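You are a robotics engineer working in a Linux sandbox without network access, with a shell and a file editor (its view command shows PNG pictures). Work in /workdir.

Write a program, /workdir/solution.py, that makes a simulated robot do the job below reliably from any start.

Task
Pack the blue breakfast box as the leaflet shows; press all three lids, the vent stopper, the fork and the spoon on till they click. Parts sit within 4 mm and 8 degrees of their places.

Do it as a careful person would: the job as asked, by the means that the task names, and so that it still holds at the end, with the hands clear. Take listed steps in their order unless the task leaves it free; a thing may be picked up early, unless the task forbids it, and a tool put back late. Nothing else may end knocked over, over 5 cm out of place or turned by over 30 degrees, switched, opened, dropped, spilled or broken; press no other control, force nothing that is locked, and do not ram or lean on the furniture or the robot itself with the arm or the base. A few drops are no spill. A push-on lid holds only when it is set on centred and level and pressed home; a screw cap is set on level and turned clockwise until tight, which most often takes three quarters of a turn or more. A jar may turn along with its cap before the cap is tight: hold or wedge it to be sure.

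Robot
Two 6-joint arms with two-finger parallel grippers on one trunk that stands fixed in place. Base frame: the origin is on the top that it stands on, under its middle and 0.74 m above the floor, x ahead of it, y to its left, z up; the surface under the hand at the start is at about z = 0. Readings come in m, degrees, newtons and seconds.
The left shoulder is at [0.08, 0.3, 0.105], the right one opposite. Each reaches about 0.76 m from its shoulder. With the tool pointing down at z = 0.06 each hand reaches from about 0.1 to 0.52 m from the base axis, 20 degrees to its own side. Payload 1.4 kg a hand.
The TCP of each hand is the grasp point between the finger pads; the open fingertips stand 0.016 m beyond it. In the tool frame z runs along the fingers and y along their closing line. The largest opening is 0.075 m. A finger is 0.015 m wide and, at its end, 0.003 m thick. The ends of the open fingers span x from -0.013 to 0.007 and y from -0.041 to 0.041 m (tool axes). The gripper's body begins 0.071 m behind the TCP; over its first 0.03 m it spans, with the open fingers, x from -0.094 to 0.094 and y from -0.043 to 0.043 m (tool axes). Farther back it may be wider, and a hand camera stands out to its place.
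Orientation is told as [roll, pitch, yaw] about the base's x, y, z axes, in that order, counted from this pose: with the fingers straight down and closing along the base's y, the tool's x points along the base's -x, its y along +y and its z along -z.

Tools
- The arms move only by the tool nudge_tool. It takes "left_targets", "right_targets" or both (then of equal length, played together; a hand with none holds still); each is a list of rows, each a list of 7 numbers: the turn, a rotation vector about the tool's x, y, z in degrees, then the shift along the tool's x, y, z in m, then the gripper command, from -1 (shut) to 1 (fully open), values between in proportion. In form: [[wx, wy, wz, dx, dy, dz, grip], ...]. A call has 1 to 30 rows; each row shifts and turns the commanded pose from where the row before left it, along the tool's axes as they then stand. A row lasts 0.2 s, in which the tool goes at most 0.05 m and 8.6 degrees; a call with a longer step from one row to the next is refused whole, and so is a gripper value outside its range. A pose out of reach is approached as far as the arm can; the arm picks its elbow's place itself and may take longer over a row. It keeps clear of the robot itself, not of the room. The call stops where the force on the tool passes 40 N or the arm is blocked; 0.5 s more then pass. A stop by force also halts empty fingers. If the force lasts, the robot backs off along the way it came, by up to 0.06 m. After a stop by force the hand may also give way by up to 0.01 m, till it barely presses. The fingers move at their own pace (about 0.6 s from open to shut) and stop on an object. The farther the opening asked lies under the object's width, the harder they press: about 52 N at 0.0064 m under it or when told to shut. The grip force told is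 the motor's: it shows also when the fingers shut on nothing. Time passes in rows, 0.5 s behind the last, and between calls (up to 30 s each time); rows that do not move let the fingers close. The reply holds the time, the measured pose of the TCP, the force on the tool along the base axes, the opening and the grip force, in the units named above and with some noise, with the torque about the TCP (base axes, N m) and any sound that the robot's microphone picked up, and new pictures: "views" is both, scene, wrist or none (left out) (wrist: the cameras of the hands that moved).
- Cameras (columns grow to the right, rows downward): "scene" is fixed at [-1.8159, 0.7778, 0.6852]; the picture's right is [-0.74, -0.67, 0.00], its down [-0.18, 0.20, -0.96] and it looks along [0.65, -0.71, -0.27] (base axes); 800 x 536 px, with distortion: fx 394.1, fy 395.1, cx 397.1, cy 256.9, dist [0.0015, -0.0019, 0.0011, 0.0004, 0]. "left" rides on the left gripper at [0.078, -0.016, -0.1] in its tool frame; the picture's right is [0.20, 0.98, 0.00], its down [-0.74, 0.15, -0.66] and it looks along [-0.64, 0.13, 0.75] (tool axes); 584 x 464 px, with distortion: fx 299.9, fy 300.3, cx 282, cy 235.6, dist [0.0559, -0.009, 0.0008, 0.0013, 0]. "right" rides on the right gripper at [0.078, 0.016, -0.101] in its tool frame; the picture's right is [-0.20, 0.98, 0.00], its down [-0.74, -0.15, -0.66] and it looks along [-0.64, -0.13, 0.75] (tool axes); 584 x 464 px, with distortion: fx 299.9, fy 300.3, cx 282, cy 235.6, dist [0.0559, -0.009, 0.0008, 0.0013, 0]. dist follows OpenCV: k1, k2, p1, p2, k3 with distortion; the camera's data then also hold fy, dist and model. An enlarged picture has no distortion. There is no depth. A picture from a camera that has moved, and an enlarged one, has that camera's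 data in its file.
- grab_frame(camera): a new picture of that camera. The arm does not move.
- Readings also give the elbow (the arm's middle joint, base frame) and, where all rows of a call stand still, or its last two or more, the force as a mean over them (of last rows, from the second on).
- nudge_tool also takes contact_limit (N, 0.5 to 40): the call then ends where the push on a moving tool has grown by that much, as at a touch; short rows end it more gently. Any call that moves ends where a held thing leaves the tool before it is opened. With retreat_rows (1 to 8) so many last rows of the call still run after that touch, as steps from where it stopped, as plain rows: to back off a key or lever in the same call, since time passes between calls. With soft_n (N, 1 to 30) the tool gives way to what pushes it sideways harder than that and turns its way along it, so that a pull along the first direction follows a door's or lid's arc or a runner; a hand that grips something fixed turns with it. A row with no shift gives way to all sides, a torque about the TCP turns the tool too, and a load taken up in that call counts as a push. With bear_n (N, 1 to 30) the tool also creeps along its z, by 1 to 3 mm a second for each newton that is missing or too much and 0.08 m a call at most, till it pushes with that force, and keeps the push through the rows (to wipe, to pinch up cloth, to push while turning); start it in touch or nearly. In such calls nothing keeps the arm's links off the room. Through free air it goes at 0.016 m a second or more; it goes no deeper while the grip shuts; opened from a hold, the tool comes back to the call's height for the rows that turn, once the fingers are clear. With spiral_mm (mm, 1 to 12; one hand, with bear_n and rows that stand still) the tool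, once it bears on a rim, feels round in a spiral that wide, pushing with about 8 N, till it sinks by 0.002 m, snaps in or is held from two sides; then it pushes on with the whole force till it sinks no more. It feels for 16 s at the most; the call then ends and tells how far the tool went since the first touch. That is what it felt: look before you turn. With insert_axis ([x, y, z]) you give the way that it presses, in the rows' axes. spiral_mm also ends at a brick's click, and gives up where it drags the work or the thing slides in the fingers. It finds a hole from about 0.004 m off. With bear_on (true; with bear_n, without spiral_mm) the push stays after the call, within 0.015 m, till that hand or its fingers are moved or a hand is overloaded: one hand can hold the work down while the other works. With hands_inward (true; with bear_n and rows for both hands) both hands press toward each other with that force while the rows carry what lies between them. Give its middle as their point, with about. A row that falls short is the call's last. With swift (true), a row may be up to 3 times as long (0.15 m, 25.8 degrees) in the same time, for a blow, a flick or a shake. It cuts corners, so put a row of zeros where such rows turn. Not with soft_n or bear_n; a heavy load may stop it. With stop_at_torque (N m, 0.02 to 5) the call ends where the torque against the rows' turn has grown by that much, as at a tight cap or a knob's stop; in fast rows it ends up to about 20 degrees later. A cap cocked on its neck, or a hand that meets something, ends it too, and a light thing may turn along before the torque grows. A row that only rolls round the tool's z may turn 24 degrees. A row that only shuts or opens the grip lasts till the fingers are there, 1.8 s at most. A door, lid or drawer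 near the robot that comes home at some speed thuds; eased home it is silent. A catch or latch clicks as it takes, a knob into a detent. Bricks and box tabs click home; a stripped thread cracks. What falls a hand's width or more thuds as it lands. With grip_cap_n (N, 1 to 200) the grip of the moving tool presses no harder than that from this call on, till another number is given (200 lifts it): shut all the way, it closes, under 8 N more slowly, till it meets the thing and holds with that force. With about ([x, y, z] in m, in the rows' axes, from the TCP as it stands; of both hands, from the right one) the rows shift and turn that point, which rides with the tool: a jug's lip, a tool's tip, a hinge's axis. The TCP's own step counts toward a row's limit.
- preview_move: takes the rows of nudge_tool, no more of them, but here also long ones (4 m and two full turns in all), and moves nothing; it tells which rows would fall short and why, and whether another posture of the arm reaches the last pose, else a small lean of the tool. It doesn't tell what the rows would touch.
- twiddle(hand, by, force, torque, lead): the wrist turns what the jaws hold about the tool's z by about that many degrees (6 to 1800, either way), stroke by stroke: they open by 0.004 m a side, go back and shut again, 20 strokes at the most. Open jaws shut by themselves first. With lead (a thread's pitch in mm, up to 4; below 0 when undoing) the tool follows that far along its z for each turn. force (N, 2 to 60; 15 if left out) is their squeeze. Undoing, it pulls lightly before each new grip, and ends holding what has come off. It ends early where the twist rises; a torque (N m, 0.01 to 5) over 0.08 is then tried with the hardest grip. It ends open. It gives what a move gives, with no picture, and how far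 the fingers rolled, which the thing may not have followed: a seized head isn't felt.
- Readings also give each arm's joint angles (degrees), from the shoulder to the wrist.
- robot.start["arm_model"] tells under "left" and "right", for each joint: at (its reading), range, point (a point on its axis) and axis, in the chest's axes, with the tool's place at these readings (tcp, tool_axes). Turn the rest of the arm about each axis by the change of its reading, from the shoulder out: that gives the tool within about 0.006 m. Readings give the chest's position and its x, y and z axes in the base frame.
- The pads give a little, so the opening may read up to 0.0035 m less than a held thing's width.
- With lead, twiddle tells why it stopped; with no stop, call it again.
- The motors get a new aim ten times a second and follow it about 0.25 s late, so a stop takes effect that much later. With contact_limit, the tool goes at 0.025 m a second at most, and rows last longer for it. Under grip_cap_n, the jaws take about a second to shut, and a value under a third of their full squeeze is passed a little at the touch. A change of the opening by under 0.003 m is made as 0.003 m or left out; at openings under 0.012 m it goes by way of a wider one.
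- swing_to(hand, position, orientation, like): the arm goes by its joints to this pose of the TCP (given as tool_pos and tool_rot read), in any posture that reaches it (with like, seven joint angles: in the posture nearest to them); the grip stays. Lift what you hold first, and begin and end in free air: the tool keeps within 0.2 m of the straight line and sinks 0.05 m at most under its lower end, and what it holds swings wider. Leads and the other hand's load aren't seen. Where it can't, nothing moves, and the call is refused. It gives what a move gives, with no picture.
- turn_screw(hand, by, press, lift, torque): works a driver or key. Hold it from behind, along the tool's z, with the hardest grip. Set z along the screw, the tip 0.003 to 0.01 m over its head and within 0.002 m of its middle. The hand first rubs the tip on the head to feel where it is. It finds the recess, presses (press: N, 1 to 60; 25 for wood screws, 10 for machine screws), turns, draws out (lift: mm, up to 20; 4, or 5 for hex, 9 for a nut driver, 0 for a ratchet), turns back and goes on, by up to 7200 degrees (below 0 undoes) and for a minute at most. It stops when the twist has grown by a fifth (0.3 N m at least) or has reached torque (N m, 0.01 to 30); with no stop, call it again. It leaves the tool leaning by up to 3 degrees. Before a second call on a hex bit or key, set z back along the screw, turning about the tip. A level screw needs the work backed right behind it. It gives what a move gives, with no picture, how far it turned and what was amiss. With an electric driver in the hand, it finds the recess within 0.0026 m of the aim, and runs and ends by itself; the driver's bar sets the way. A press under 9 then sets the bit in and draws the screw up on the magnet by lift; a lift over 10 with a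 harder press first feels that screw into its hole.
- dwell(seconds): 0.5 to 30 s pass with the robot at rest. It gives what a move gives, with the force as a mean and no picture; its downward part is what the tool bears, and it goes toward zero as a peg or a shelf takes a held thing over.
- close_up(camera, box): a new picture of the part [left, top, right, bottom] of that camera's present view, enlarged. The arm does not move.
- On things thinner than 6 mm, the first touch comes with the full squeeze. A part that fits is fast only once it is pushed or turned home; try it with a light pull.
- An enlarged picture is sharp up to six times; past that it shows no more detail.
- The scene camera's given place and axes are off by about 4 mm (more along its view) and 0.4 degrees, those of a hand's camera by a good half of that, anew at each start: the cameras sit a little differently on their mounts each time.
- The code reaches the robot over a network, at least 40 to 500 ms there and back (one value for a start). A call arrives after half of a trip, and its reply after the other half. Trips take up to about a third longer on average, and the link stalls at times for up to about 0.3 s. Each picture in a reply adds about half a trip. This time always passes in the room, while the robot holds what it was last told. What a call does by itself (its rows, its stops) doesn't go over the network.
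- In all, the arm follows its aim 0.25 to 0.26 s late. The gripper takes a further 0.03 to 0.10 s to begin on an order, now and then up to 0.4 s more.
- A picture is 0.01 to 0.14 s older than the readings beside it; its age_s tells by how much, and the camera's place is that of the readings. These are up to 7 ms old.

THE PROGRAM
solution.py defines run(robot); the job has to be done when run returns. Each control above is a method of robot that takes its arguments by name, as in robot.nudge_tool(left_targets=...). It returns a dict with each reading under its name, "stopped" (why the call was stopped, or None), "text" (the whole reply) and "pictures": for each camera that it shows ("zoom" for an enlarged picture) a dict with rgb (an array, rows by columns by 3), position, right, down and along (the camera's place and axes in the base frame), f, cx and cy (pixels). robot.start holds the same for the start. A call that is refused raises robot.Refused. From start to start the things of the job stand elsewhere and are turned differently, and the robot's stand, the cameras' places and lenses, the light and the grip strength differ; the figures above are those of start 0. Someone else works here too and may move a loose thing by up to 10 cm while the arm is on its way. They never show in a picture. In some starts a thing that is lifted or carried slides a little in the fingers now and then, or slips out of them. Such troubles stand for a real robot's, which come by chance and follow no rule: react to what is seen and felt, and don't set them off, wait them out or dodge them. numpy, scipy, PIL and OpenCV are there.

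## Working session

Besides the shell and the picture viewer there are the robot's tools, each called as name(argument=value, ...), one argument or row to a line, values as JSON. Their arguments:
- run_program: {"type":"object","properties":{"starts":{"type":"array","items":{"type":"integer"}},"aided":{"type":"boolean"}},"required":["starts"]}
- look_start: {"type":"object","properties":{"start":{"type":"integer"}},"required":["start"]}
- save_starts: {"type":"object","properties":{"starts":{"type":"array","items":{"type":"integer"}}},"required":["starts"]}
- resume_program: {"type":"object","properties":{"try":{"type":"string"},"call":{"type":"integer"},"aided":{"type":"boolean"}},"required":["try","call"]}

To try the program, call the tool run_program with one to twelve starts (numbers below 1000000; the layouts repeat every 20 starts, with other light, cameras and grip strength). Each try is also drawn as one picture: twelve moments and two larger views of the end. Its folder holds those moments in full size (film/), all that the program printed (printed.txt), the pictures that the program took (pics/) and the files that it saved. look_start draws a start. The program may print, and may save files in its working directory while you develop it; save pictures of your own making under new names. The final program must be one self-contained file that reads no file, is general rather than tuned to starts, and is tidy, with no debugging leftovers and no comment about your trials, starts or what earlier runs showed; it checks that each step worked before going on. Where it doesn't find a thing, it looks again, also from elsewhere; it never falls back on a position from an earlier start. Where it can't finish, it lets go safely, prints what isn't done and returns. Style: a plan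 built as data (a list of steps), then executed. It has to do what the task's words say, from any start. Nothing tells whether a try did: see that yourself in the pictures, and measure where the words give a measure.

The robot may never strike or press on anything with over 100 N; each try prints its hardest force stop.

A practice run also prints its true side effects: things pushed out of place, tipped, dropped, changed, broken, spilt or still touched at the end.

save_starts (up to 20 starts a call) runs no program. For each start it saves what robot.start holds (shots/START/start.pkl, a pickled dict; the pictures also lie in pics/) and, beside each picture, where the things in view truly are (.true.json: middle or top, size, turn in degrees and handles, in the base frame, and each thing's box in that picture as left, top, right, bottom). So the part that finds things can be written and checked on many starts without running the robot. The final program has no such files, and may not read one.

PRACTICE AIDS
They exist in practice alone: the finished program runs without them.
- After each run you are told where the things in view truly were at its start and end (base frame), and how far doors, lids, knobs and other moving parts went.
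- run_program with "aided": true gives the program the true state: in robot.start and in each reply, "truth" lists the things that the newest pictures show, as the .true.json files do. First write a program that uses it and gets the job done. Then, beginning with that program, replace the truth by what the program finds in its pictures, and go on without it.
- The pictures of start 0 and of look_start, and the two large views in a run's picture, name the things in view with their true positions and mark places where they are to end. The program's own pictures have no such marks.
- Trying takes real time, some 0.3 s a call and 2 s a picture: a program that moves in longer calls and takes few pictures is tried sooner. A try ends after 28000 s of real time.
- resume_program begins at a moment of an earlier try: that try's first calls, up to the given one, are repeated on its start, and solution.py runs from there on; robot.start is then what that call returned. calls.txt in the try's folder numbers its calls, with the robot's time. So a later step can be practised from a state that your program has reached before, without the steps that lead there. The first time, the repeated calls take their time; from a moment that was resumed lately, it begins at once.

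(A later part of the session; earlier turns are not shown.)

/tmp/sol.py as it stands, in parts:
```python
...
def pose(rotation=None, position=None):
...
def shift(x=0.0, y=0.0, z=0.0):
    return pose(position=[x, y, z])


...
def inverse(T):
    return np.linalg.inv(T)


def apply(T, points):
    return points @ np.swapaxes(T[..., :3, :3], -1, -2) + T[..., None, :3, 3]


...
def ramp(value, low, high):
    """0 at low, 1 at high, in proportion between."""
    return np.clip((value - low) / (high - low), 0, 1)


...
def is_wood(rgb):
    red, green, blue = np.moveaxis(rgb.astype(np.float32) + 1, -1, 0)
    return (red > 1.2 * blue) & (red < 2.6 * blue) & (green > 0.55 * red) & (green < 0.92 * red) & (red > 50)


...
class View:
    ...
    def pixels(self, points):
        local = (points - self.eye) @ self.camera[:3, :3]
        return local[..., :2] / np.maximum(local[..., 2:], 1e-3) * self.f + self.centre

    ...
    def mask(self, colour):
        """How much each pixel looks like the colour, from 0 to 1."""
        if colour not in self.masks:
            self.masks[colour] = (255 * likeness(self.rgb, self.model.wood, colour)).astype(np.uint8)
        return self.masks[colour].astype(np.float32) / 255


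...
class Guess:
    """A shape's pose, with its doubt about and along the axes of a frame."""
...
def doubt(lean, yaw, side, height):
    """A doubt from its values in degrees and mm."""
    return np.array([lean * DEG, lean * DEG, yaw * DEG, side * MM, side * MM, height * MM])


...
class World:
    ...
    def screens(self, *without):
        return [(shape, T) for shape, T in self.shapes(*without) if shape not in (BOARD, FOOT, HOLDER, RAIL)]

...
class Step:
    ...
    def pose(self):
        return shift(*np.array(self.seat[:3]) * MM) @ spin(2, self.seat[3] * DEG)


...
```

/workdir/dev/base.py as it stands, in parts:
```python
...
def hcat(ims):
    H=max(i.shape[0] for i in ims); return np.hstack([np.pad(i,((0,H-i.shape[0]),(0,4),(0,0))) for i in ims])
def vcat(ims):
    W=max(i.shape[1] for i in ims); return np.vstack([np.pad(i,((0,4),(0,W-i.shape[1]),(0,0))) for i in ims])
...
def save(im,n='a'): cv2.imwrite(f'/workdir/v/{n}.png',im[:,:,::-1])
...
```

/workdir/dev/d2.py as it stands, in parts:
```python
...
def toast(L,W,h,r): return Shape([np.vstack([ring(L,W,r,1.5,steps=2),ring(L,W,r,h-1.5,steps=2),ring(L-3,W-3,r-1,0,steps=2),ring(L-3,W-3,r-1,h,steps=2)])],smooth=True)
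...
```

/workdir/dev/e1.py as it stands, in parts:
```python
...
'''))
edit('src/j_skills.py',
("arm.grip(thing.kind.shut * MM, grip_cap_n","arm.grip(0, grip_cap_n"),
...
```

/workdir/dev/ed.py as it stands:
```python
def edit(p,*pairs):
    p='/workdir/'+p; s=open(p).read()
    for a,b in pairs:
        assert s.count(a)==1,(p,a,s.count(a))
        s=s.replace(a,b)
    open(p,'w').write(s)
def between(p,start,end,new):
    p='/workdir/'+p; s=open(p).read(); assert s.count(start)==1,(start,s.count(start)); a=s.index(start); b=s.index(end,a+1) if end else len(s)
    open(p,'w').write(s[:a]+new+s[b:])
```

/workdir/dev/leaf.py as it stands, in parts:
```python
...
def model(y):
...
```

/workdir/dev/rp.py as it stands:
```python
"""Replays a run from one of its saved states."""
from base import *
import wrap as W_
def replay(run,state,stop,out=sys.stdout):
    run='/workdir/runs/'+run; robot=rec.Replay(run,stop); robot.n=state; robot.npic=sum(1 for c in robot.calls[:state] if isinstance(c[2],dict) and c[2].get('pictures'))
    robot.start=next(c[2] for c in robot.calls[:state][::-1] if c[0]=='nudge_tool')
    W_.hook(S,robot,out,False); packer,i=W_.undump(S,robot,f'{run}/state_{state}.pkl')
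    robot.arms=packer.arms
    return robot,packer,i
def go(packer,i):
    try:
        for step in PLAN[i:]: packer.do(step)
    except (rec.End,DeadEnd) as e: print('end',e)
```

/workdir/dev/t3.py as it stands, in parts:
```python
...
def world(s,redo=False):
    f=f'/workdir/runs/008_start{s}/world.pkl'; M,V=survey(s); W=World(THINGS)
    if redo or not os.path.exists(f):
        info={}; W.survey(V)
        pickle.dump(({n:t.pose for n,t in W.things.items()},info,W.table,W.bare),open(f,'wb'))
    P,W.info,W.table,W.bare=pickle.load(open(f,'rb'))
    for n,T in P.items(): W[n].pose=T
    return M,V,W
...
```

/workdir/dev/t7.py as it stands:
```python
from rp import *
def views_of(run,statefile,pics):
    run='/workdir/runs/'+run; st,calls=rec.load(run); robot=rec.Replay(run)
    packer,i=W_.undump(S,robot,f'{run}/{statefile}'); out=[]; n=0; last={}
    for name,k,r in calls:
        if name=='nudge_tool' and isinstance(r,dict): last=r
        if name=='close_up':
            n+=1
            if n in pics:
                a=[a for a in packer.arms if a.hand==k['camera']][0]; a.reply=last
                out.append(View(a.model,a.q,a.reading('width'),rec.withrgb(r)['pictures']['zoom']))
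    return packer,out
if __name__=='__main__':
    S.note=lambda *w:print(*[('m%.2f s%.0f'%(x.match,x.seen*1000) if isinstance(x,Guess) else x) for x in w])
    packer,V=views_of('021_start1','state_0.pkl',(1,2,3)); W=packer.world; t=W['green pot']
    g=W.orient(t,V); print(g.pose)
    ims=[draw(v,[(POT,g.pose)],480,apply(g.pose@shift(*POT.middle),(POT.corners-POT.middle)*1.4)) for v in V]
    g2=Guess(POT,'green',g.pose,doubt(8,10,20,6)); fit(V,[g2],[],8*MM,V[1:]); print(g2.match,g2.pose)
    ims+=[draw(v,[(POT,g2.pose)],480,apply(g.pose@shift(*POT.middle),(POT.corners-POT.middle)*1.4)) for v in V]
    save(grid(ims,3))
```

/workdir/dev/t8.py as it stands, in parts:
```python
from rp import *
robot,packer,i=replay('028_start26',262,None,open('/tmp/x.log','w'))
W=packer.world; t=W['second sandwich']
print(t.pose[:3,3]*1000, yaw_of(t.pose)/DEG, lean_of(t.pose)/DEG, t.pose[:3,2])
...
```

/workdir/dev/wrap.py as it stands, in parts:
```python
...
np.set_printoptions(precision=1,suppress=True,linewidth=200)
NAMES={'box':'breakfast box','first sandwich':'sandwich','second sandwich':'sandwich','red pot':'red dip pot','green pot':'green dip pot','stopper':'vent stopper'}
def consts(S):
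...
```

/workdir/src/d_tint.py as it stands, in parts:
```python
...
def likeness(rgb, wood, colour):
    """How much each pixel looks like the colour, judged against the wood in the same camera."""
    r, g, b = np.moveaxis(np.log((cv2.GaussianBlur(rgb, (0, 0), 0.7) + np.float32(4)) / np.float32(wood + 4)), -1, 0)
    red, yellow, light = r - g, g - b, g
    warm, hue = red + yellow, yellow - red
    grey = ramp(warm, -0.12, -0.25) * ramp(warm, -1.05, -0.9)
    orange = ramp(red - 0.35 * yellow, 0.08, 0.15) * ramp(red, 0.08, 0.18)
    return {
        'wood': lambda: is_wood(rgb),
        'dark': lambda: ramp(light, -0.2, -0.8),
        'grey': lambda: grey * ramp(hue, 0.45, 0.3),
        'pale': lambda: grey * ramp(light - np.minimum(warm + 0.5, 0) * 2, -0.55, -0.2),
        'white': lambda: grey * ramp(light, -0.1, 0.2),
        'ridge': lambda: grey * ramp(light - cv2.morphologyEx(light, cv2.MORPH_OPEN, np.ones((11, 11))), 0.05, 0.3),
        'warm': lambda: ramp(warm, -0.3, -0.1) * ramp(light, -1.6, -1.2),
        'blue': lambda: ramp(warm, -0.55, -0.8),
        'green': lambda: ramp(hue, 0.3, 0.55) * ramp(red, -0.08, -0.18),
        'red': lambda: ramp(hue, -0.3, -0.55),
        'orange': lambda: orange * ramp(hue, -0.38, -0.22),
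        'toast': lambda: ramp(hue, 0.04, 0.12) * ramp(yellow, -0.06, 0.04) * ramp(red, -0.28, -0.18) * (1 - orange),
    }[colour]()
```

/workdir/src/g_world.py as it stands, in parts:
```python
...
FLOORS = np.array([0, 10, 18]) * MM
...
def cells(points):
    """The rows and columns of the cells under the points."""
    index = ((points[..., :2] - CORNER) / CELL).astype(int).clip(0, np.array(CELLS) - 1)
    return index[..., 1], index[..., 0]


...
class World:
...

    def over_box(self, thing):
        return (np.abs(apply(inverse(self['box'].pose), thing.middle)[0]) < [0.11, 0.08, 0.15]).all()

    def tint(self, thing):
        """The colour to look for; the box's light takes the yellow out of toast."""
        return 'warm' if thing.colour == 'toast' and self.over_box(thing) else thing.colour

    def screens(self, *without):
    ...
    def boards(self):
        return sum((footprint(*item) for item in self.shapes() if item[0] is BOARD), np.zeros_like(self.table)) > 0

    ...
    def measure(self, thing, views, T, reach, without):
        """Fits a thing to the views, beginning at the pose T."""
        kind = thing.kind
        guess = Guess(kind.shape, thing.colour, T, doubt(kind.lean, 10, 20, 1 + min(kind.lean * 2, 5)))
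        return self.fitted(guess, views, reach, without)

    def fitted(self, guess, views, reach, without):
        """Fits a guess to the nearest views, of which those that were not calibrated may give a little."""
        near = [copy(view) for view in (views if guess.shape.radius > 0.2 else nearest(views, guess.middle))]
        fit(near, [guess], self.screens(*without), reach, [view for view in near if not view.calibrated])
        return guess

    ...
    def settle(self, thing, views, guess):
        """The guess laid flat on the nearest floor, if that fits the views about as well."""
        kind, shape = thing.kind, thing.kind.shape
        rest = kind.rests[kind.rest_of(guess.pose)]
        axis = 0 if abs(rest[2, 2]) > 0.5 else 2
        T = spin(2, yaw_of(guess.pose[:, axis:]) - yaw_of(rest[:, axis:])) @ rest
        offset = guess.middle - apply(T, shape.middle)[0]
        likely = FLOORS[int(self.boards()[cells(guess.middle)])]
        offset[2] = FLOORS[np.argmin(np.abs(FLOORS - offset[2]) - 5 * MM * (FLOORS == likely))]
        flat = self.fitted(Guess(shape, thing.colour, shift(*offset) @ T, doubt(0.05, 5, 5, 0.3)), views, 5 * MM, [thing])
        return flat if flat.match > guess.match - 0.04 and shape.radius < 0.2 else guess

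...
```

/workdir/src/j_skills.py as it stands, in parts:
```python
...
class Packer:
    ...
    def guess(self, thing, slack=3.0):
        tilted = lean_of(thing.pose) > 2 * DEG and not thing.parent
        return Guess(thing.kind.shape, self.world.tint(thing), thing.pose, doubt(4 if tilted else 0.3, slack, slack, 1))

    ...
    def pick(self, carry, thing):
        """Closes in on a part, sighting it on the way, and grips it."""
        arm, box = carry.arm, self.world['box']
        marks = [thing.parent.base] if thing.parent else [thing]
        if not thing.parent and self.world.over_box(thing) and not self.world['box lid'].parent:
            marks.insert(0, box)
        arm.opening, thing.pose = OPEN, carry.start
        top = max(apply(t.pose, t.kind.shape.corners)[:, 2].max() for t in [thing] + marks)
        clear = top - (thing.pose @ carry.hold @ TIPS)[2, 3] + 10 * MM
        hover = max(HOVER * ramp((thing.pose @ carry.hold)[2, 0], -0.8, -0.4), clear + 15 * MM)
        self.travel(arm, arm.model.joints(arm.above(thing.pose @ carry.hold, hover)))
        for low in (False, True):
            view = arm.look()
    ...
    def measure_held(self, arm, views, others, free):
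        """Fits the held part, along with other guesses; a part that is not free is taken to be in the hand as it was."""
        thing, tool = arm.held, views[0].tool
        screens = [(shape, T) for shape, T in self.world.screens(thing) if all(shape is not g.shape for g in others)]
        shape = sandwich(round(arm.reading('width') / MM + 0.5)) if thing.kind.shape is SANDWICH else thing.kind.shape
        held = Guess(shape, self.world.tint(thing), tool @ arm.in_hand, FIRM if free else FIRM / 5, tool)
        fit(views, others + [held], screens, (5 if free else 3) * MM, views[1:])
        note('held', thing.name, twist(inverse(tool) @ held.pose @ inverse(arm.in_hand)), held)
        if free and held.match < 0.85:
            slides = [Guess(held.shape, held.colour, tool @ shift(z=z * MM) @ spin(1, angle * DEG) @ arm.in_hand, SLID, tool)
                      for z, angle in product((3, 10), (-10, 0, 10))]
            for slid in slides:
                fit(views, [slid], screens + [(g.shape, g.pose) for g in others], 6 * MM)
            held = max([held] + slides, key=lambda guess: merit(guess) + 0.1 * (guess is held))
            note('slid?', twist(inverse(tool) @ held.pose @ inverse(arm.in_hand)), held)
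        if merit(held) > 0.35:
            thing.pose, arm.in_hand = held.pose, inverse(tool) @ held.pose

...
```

```bash
cd /workdir; cat > dev/t9.py <<'EOF'
from t7 import *
ims=[]
for run,state,pic,name in [('028_start21','state_295.pkl',94,'second sandwich'),('028_start21','state_266.pkl',82,'first sandwich'),('028_start34','state_254.pkl',77,'first sandwich'),('028_start35','state_238.pkl',74,'first sandwich'),('028_start38','state_233.pkl',88,'box'),('028_start36','state_34.pkl',96,'box')]:
    packer,V=views_of(run,state,(pic,)); v=V[0]; t=packer.world[name]
    p=v.pixels(apply(t.pose@shift(*t.kind.shape.middle),(t.kind.shape.corners-t.kind.shape.middle)*(1.4 if name!='box' else 1)))
    x0,y0=np.clip(p.min(0),0,v.size).astype(int); x1,y1=np.clip(p.max(0),0,v.size).astype(int)
    k=240/max(x1-x0,y1-y0)
    col=[v.rgb]+[np.repeat((v.mask(c)*255).astype(np.uint8)[...,None],3,2) for c in ('toast','warm')]
    ims.append(vcat([cv2.resize(c[y0:y1,x0:x1],None,fx=k,fy=k) for c in col]))
save(hcat(ims))
EOF
./py t9.py
```

```text
(no output)
```

View /workdir/v/a.png

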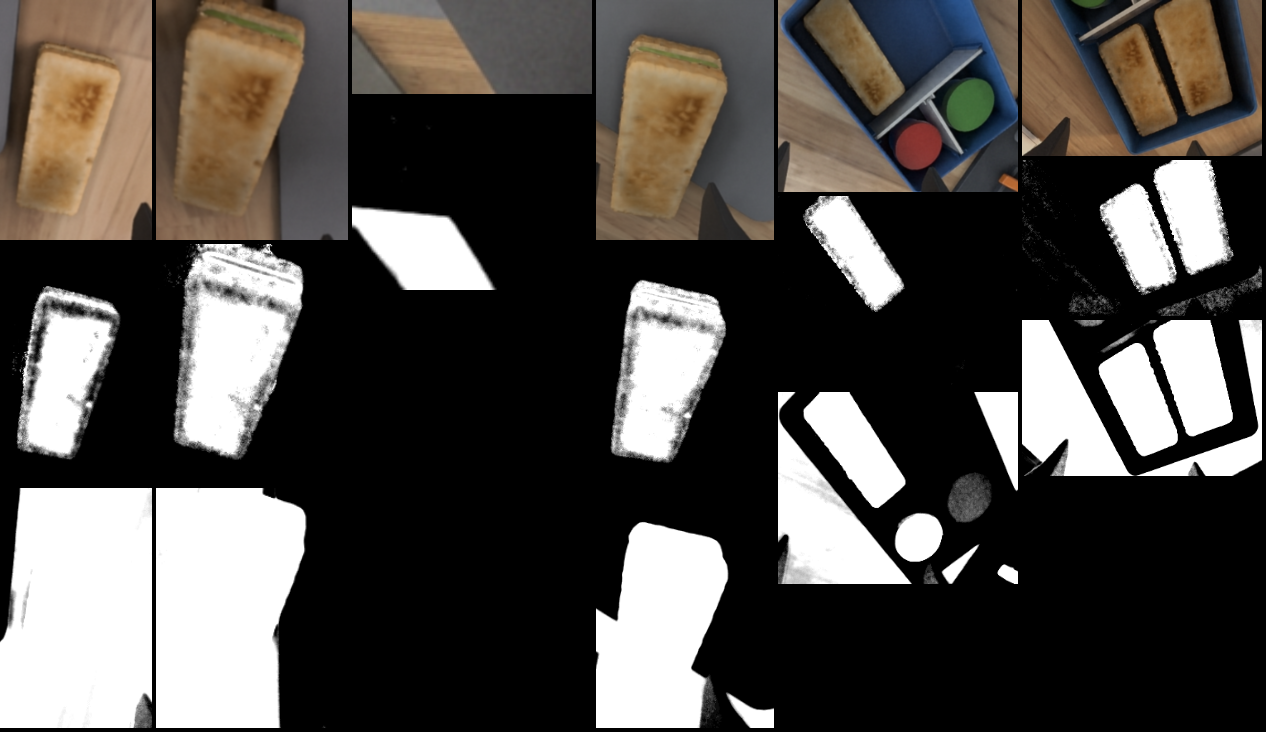

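```bash
cd /workdir; cat > dev/t10.py <<'EOF'
from t7 import *
ims=[]
def logs(v):
    r,g,b=np.moveaxis(np.log((cv2.GaussianBlur(v.rgb,(0,0),0.7)+np.float32(4))/np.float32(v.model.wood+4)),-1,0); return r-g,g-b,g
for run,state,pic,name in [('028_start21','state_295.pkl',94,'second sandwich'),('028_start21','state_266.pkl',82,'first sandwich'),('028_start34','state_299.pkl',86,'second sandwich'),('028_start35','state_238.pkl',74,'first sandwich'),('028_start38','state_233.pkl',74,'first sandwich'),('028_start36','state_34.pkl',77,'first sandwich')]:
    packer,V=views_of(run,state,(pic,)); v=V[0]; t=packer.world[name]
    red,yel,l=logs(v)
    p=v.pixels(apply(t.pose@shift(*t.kind.shape.middle),(t.kind.shape.corners-t.kind.shape.middle)*1.5))
    x0,y0=np.clip(p.min(0),0,v.size).astype(int); x1,y1=np.clip(p.max(0),0,v.size).astype(int)
    k=240/max(x1-x0,y1-y0)
    g=lambda a,lo,hi: np.repeat((ramp(a,lo,hi)*255).astype(np.uint8)[...,None],3,2)
    col=[v.rgb,g(yel,-0.1,0.4),g(red,-0.2,0.3)]
    plot=np.zeros((240,240,3),np.uint8)
    m=np.ones(red.shape,bool)
    X=((red+0.3)/0.9*240).astype(int).clip(0,239); Y=(239-(yel+0.3)/0.9*240).astype(int).clip(0,239)
    cnt=np.zeros((240,240)); np.add.at(cnt,(Y,X),1); plot[Y,X]=v.rgb; plot=(plot*ramp(cnt,0,3)[...,None]*1.3).clip(0,255).astype(np.uint8)
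    plot[:,80]=80; plot[159]=80
    for a in np.arange(-0.3,0.61,0.1): plot[157:162,min(int((a+0.3)/0.9*240),239)]=255; plot[max(int(239-(a+0.3)/0.9*240),0),78:83]=255
    ims.append(vcat([cv2.resize(c[y0:y1,x0:x1],None,fx=k,fy=k) for c in col]+[plot]))
save(hcat(ims))
EOF
./py t10.py
```

```text
(no output)
```

View /workdir/v/a.png

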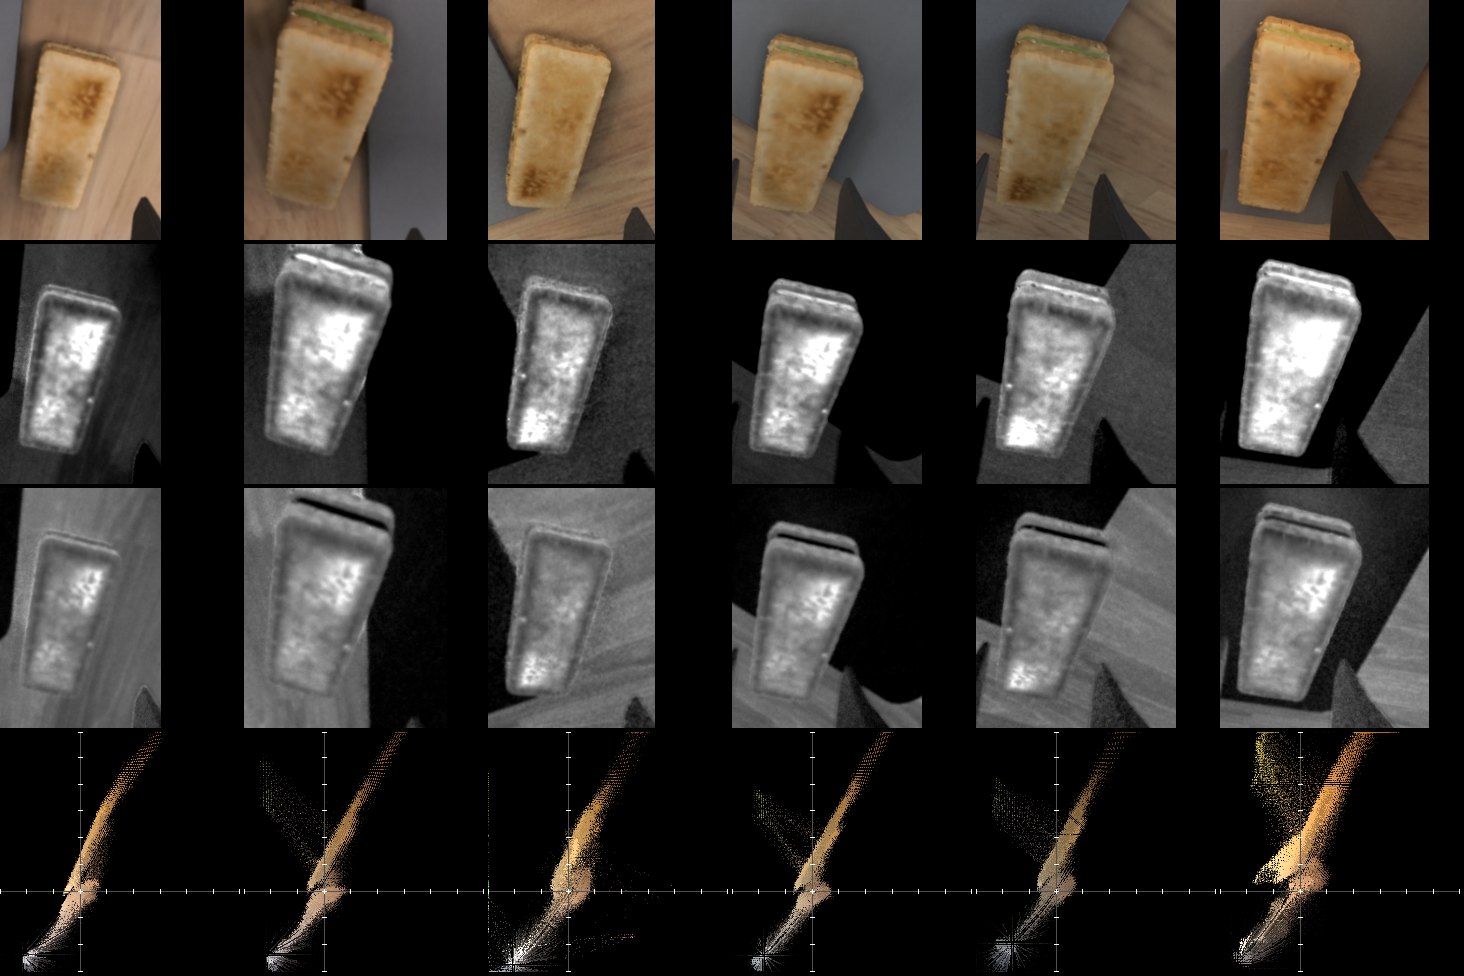

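```bash
cd /workdir; cat dev/t6.py; cat > dev/t11.py <<'EOF'
from t7 import *
like0=S.likeness
def variant(a,b,k,close,blur):
    def likeness(rgb,wood,colour):
        if colour!='toast': return like0(rgb,wood,colour)
        r,g,bb=np.moveaxis(np.log((cv2.GaussianBlur(rgb,(0,0),blur)+np.float32(4))/np.float32(wood+4)),-1,0)
        red,yellow=r-g,g-bb
        orange=ramp(red-0.35*yellow,0.08,0.15)*ramp(red,0.08,0.18)
        m=ramp(yellow-k*red,a,b)*ramp(yellow,-0.06,0.0 if close else 0.04)*ramp(red,-0.28,-0.18)*(1-orange)
        return cv2.morphologyEx(m,cv2.MORPH_CLOSE,np.ones((close,close))) if close else m
    return likeness
cases=[]
for run,state,pics,name in [('028_start21','state_295.pkl',(94,95),'second sandwich'),('028_start21','state_266.pkl',(82,83),'first sandwich'),('028_start34','state_299.pkl',(86,87),'second sandwich'),('028_start34','state_254.pkl',(75,76),'first sandwich'),('028_start35','state_238.pkl',(73,74),'first sandwich'),('028_start38','state_233.pkl',(73,74),'first sandwich'),('028_start36','state_34.pkl',(76,77),'first sandwich'),('028_start26','state_219.pkl',(71,72),'first sandwich')]:
    packer,V=views_of(run,state,pics); cases+=[(packer,v,name) for v in V]
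rows=[]
for par in [(0.04,0.12,1,0,0.7),(0.04,0.12,1,9,0.7),(0.04,0.09,1,1,0.7),(0.04,0.09,1.3,1,0.7),(0.04,0.09,1.3,7,1.0),(0.05,0.1,1.5,7,1.0)]:
    S.likeness=variant(*par); out=[]; ims=[]; bg=[]
    for packer,v,name in cases:
        v.masks={}; t=packer.world[name]; g=packer.guess(t,10); fit([v],[g],packer.world.screens(t),10*MM); out.append(g.match)
        bg.append(v.mask('toast')[is_wood(v.rgb)].mean())
        ims.append(cv2.resize(np.repeat((v.mask('toast')*255).astype(np.uint8)[...,None],3,2),(190,150),interpolation=cv2.INTER_AREA))
    print(par,np.array(out),np.mean(out)); rows.append(hcat(ims[::2]))
save(vcat(rows))
EOF
./py t11.py
```

```text
"""Surveys of recorded runs against the truth."""
from base import *
from wrap import NAMES
def truths(run):
    st,calls=rec.load('/workdir/runs/'+run); T=[]
    for n,k,x in calls[:34]:
        if isinstance(x,dict):
            for t in x.get('truth') or []:
                if all(t['name']!=u['name'] or norm(np.subtract(t['centre'],u['centre']))>0.01 for u in T): T.append(t)
    return T
if __name__=='__main__':
  for run in sys.argv[1:]:
    W,V=survey_of(run); TT=truths(run); M={}; J={}; t0=time.time()
    S.note=lambda w,n,p,l,g: M.__setitem__(n,g)
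    c0=S.World.candidates
    def cand(s,t,views,lost):
        g=c0(s,t,views,lost); J[t.name]=g; return g
    S.World.candidates=cand; W.survey(V); S.World.candidates=c0; out=[]
    for t in list(W.things.values())[3:]:
        nm=''.join(w[0] for w in t.name.split())+t.name[-1]
        if t.pose is None: out.append(nm+':NONE'); continue
        c=[u for u in TT if u['name'].endswith(NAMES.get(t.name,t.name))]; u=min(c,key=lambda u:norm(u['centre']-t.middle)) if c else None
        junk=max([merit(g,4) for g in J.get(t.name,[]) if all(norm(x['centre']-g.middle)>0.04 for x in TT if 'napkin' not in x['name'])]+[0])
        bad='' if u and norm(u['centre']-t.middle)<0.025 and abs(u.get('tilt',0)-lean_of(t.pose)/DEG)<8 else '!!t%s/%d'%(u and u.get('tilt'),lean_of(t.pose)/DEG)
        out.append('%s:%d%s%s'%(nm,merit(M[t.name],4)*100,'j%d'%(junk*100) if junk>0.2 else '',bad))
    print(run[4:],*out,'%ds'%(time.time()-t0),flush=True)
(0.04, 0.12, 1, 0, 0.7) [0.4 0.4 0.5 0.5 0.6 0.6 0.6 0.6 0.7 0.6 0.9 0.8 1.  1.  0.6 0.6] 0.6472702295422057
(0.04, 0.12, 1, 9, 0.7) [0.5 0.5 0.6 0.6 0.7 0.7 0.7 0.7 0.8 0.6 0.9 0.8 1.  1.  0.7 0.7] 0.7149838419302946
(0.04, 0.09, 1, 1, 0.7) [0.6 0.6 0.7 0.6 0.7 0.7 0.8 0.8 0.9 0.8 0.9 0.9 1.  1.  0.9 0.9] 0.7994819914532093
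(0.04, 0.09, 1.3, 1, 0.7) [0.6 0.6 0.7 0.6 0.8 0.7 0.9 0.9 0.9 0.8 0.9 0.8 1.  1.  0.8 0.8] 0.7985446059184663
(0.04, 0.09, 1.3, 7, 1.0) [0.7 0.7 0.7 0.6 0.8 0.7 0.9 0.9 1.  0.8 0.9 0.8 1.  1.  0.9 0.9] 0.8379108635355297
(0.05, 0.1, 1.5, 7, 1.0) [0.6 0.5 0.6 0.5 0.7 0.7 0.9 0.9 0.9 0.7 0.9 0.8 1.  1.  0.7 0.7] 0.7528272748622458
```

View /workdir/v/a.png

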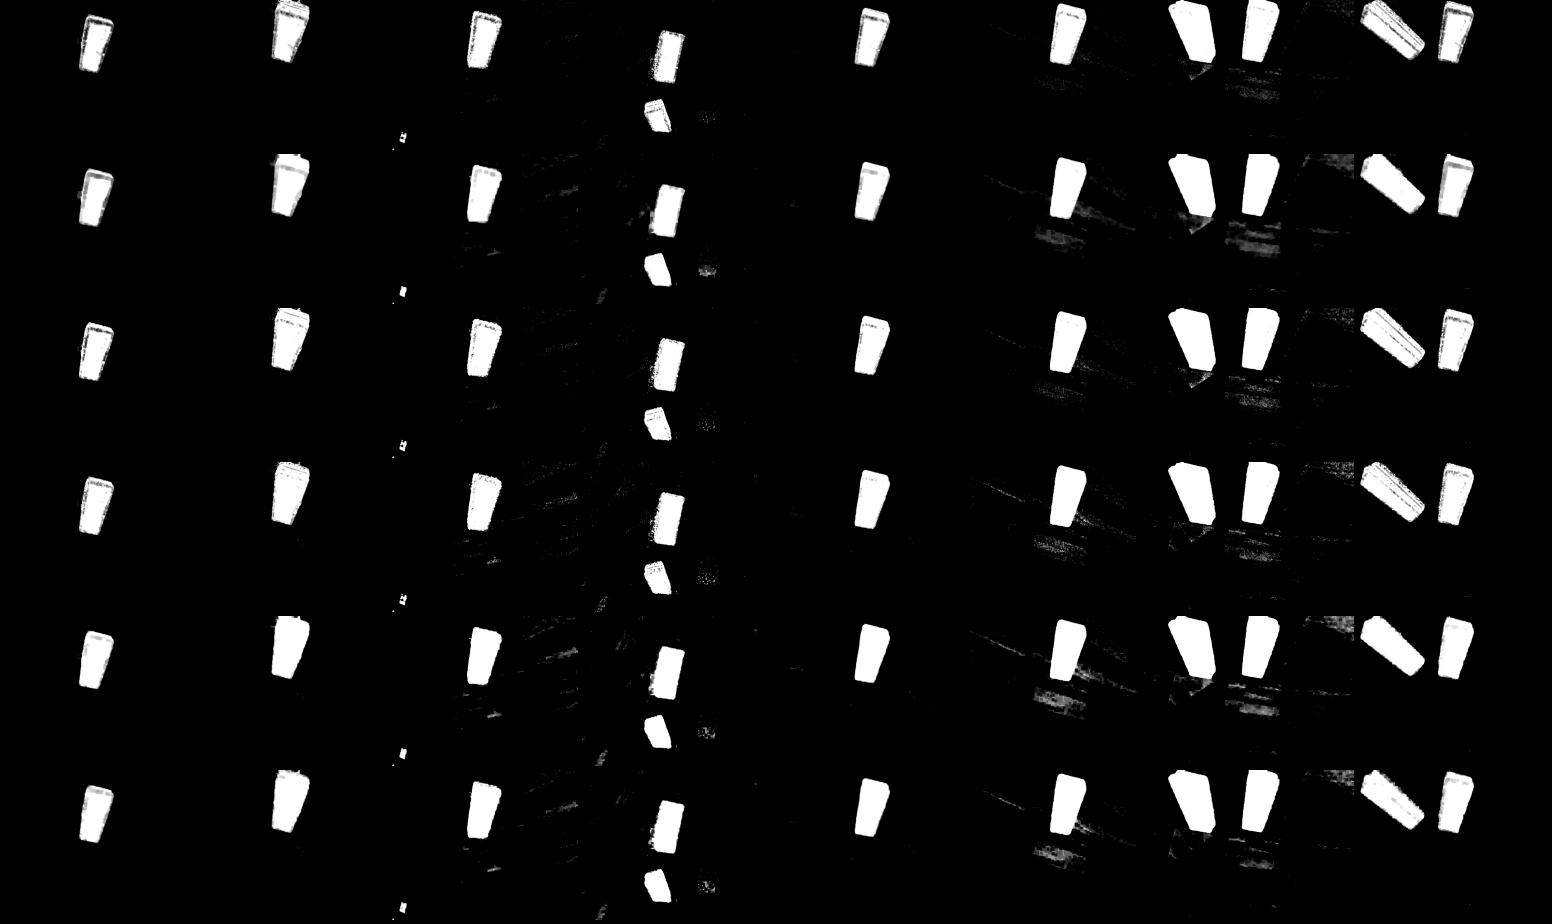

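```bash
cd /workdir; cat > dev/e2.py <<'EOF'
from ed import *
edit('src/d_tint.py',("ramp(hue, 0.04, 0.12) * ramp(yellow, -0.06, 0.04)","ramp(hue, 0.04, 0.09) * ramp(yellow, -0.06, 0)"))
edit('src/g_world.py',
('''    def over_box(self, thing):
        return (np.abs(apply(inverse(self['box'].pose), thing.middle)[0]) < [0.11, 0.08, 0.15]).all()

    def tint(self, thing):
        """The colour to look for; the box's light takes the yellow out of toast."""
        return 'warm' if thing.colour == 'toast' and self.over_box(thing) else thing.colour
''','''    def over_box(self, point, margin=15 * MM):
        box = self['box'].pose
        return box is not None and (np.abs(apply(inverse(box), point)[0]) < BOX.high + [margin, margin, 0.1]).all()

    def tint(self, thing, T):
        """The colour to look for at the pose T; the box's light takes the yellow out of toast."""
        return 'warm' if thing.colour == 'toast' and self.over_box(T[:3, 3]) else thing.colour
'''),
('''        guess = Guess(kind.shape, thing.colour, T, doubt(kind.lean''','''        guess = Guess(kind.shape, self.tint(thing, T), T, doubt(kind.lean'''),
('''        likely = FLOORS[int(self.boards()[cells(guess.middle)])]
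        offset[2] = FLOORS[np.argmin(np.abs(FLOORS - offset[2]) - 5 * MM * (FLOORS == likely))]
        flat = self.fitted(Guess(shape, thing.colour, shift''','''        boxed = shape.radius < 0.1 and self.over_box(guess.middle, 0)
        floors = self['box'].pose[2:3, 3] + 4 * MM if boxed else FLOORS
        likely = FLOORS[int(self.boards()[cells(guess.middle)])]
        offset[2] = floors[np.argmin(np.abs(floors - offset[2]) - 5 * MM * (floors == likely))]
        flat = self.fitted(Guess(shape, guess.colour, shift'''))
edit('src/j_skills.py',
("self.world.tint(thing), thing.pose, doubt(4","self.world.tint(thing, thing.pose), thing.pose, doubt(4"),
("self.world.tint(thing), tool @ arm.in_hand","self.world.tint(thing, tool), tool @ arm.in_hand"),
("self.world.over_box(thing) and","self.world.over_box(thing.middle) and"))
EOF
./py e2.py; ./py t6.py 028_start26 028_start21 028_start34 028_start35 028_start36 028_start38; ./lg 028_start34 299 400 170
```

```text
start26 bx:68j21 bld:81j24 ldr:69j38 sdr:63j58 fsh:69 ssh:63 rpt:72 rpld:80 gpt:59 gpld:79 sr:69 fk:75 sn:77 10s
start21 bx:79j29 bld:60 ldr:56j32 sdr:51j32 fsh:62 ssh:47 rpt:70 rpld:73 gpt:34!!t90/13 gpld:79 sr:85 fk:67 sn:73 11s
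start34 bx:79j26 bld:78j26 ldr:71j42 sdr:67j46 fsh:69 ssh:69j26 rpt:62 rpld:53 gpt:68 gpld:81 sr:60 fk:52 sn:61 10s
start35 bx:78j33 bld:75 ldr:35j30 sdr:44j29 fsh:69 ssh:50 rpt:72 rpld:79 gpt:74 gpld:78 sr:74!!t92/18 fk:70 sn:74 11s
start36 bx:76j39 bld:68j21 ldr:59j40 sdr:56j29 fsh:69 ssh:70 rpt:62 rpld:76 gpt:81 gpld:83 sr:64 fk:64 sn:63 10s
start38 bx:78j27 bld:74j26 ldr:66j36 sdr:63j30 fsh:74 ssh:70 rpt:65 rpld:82 gpt:70 gpld:85 sr:69!!t92/19 fk:61 sn:65 10s
#299/85 sight box [-0.3 0 -0.2 1 -0.5 0.4] m1.00 s427
#299/85 sight first sandwich [0 0 -0.2 -0.9 2.1 0.2] m1.00 s267
#299/85 seated [0 0 -0.2 -1.7 -1.2 0.2] est(-39.2 -28.2 20.7 -0.2) true(-39.1 -27.7 20 0 t0)
#299/85 STEP second sandwich
#299/85 carry second sandwich ('left', 2.1, '', 6, 0)
 .300 l n18 [375.9 442.8 108.3] F [0 1 -0] w74.9 g0 
#301/86 sight second sandwich [1.1 2.3 0.3 1.3 -3.7 1.5] m0.65 s264
 .302 l n5 [377 438.2 71.7] F [-3 -1 1] w55.9 g0 
#303/87 sight second sandwich [-0.2 -0.3 0.1 -1.4 1.1 0.9] m0.57 s260
 .304 l n1 cont=15 [376.2 438.4 66 ] F [5 2 1] w55.9 g0 
 .305 l n4 cont=15 [375.5 439.8 47.6] F [-1 -1 0] w55.9 g0 
#305/87 down 0.139 [-0.3 0 0 -0.1 -0.2 -0.1]
 .306 l n1 grip=3.5 [376.5 440.3 47.2] F [-0 1 0] w39.8 g4 
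 .307 l n1 grip=3.5 [376.5 440.3 47.2] F [1 -0 -0] w39.5 g3 
 .308 l n6 [375.4 440.1 105 ] F [-0 -0 -2] w39.5 g3 
 .309 l n30 [280.5 48.3 112.3] F [-1 -0 0] w39.5 g3 
 .311 r n19 [210 -195.6 195.5] F [1 -1 2] w74.9 g0 
#312/88 sight box [-0.3 0 0.1 0 -0.1 -0.5] m1.00 s231
#313/89 watcher box [0.1 0.1 -0.6 1 -2.3 0.7] m0.91 s414
#313/89 held second sandwich [0.4 -3.3 0.2 2.6 -0.6 2.4] m0.43 s341
#313/89 slid? [0.4 -3.3 0.2 2.6 -0.6 2.4] m0.43 s341
#313/89 sight box [-0.1 0 0 0 0 -0.2] m0.95 s644
#313/89 at est(-37.6 25.6 88.5 -0.5) true(-37.2 25.8 88 0 t9)
 .314 l n3 cont=15 [283.9 47.1 99.8] F [1 1 0] w39.5 g3 
 .315 l n10 cont=15 [281.3 47.2 53.1] F [0 1 -0] w39.5 g3 
#316/90 sight box [0.1 -0.1 0 -0.4 -0.4 0.1] m0.95 s464
#317/91 watcher box [0.1 0.1 -0.5 0.4 -2.5 0.3] m0.87 s336
#317/91 held second sandwich [0 -0.5 0 -0.3 0 0.1] m0.26 s199
#317/91 sight box [0 -0.1 0 0 0 0] m0.87 s814
#317/91 at est(-38.4 27.2 28.5 0.1) true(-37.6 27.8 27 0 t5)
 .318 l n1 cont=15 [280.6 46.8 51.3] F [-1 0 0] w39.5 g2 
 .319 l n1 cont=15 [280.2 46 48.4] F [1 0 0] w39.5 g2 
#320/91 setback the hand is empty
#320/91 find second sandwich
 .321 r n19 [227 -221.9 197.8] F [0 -1 -0] w74.9 g0 row 4 (left hand): the held thing left the tool; the commanded pose is 
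 .322 r n3 [227.9 -221.9 228.8] F [-0 -1 -3] w74.9 g0 
#322/91 setback stopped in row 4 (left hand): the held thing left the tool; the commanded pose is now the measured one
#322/91 find second sandwich
 .324 r n17 [168.3 -531.4 216.5] F [2 -4 3] w74.9 g0 
 .325 l n4 [258.6 76.2 163.2] F [-0 1 -3] w74.9 g0 
 .327 l n23 [221 115.3 199.6] F [-2 0 -4] w74.9 g0 
 .329 l n29 [181.2 131 240.7] F [1 -1 1] w74.9 g0 
#330/94 search second sandwich [298.7 30.4 0 ] 0.000273 m0.37 s271
#330/94 found [298.7 30.4 0 ] 0.000273
 .331 l n12 [227.7 68.7 128.2] F [-1 3 -2] w74.9 g0 
 .333 l n21 [267.9 -0.8 128.7] F [-1 3 -2] w74.9 g0 
 .335 l n18 [327.7 165.2 114.2] F [-1 -0 2] w74.9 g0 
#336/97 orient second sandwich 0.817 m0.30 s282
 .338 l n34 [396.2 475.1 187.6] F [3 -1 2] w74.9 g0 
 .340 l n10 [193.2 450.3 197.7] F [1 -1 3] w74.9 g0 
 .342 l n8 [273.4 332.5 166.7] F [-1 3 -2] w74.9 g0 
 .344 l n11 [210 176.7 222.4] F [1 -0 1] w74.9 g0 
#345/101 search second sandwich [293.7 18.6 10 ] 0.00449 m0.27 s907
#345/101 found [293.7 18.6 10 ] 0.00449
 .346 l n13 [324.4 91.6 133.6] F [-4 2 -1] w74.9 g0 
 .348 l n25 [233.3 38.1 150.9] F [-1 2 -2] w74.9 g0 
 .350 l n11 [273.1 96.3 117 ] F [1 -2 2] w74.9 g0 
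#351/104 orient second sandwich 0.000694 m0.31 s326
 .352 l n17 [149.5 111.3 229.7] F [2 -1 2] w74.9 g0 
 .354 l n10 [352.6 85.6 271.5] F [-2 0 0] w74.9 g0 
 .356 l n7 [372.7 281.2 289.6] F [-3 -3 -4] w74.9 g0 
 .358 l n17 [133.4 498.4 233 ] F [-0 0 2] w74.9 g0 
 .360 l n20 [168.1 532.4 220.5] F [0 -0 1] w74.9 g0 
 .362 r n19 [395.1 -478.1 191.3] F [1 -0 1] w74.9 g0 
 .364 r n10 [192.8 -450.1 198.5] F [2 1 2] w74.9 g0 
 .366 r n8 [275.1 -331.5 165.6] F [1 3 2] w74.9 g0 
 .368 r n11 [209.1 -179.7 225.4] F [-3 0 3] w74.9 g0 
 .371 r n37 [149.5 -110.6 225.6] F [-0 1 -0] w74.9 g0 
 .373 r n10 [351.9 -85.7 275.7] F [-4 1 -3] w74.9 g0 
#374/114 search second sandwich [293.7 7.8 0 ] 0.000768 m0.38 s418
#374/114 found [293.7 7.8 0 ] 0.000768
 .375 r n19 [170.1 -531.8 218.6] F [2 -1 2] w74.9 g0 
 .376 l n15 [287.8 141.5 128.3] F [3 0 0] w74.9 g0 
 .378 l n16 [266.7 0.7 129.5] F [-2 5 -1] w74.9 g0 
 .380 l n30 [322.6 88.2 149.5] F [-2 0 -2] w74.9 g0 
#381/117 orient second sandwich 0.000237 m0.14 s148
 .383 l n19 [168.4 532.8 215.4] F [1 2 2] w74.9 g0 
 .384 r n17 [369.1 -283.1 289.4] F [2 -1 4] w74.9 g0 
 .386 r n17 [137.3 -496.3 232.3] F [-2 0 2] w74.9 g0 
 .388 r n20 [167.4 -532.6 217.1] F [-1 2 -3] w74.9 g0 
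 .389 l n15 [165.3 141.3 179.5] F [2 1 2] w74.9 g0 
 .391 l n6 [228.8 147.3 145.9] F [-3 -1 -0] w74.9 g0 
 .393 l n11 [184.1 429.6 140.5] F [2 2 0] w74.9 g0 
 .395 l n18 [113.8 463.1 159.8] F [1 -0 -1] w74.9 g0 
 .397 l n8 [94.1 417.2 156.1] F [-0 0 2] w74.9 g0 
 .399 l n19 [390.1 137 157.5] F [-1 0 -0] w74.9 g0 
```

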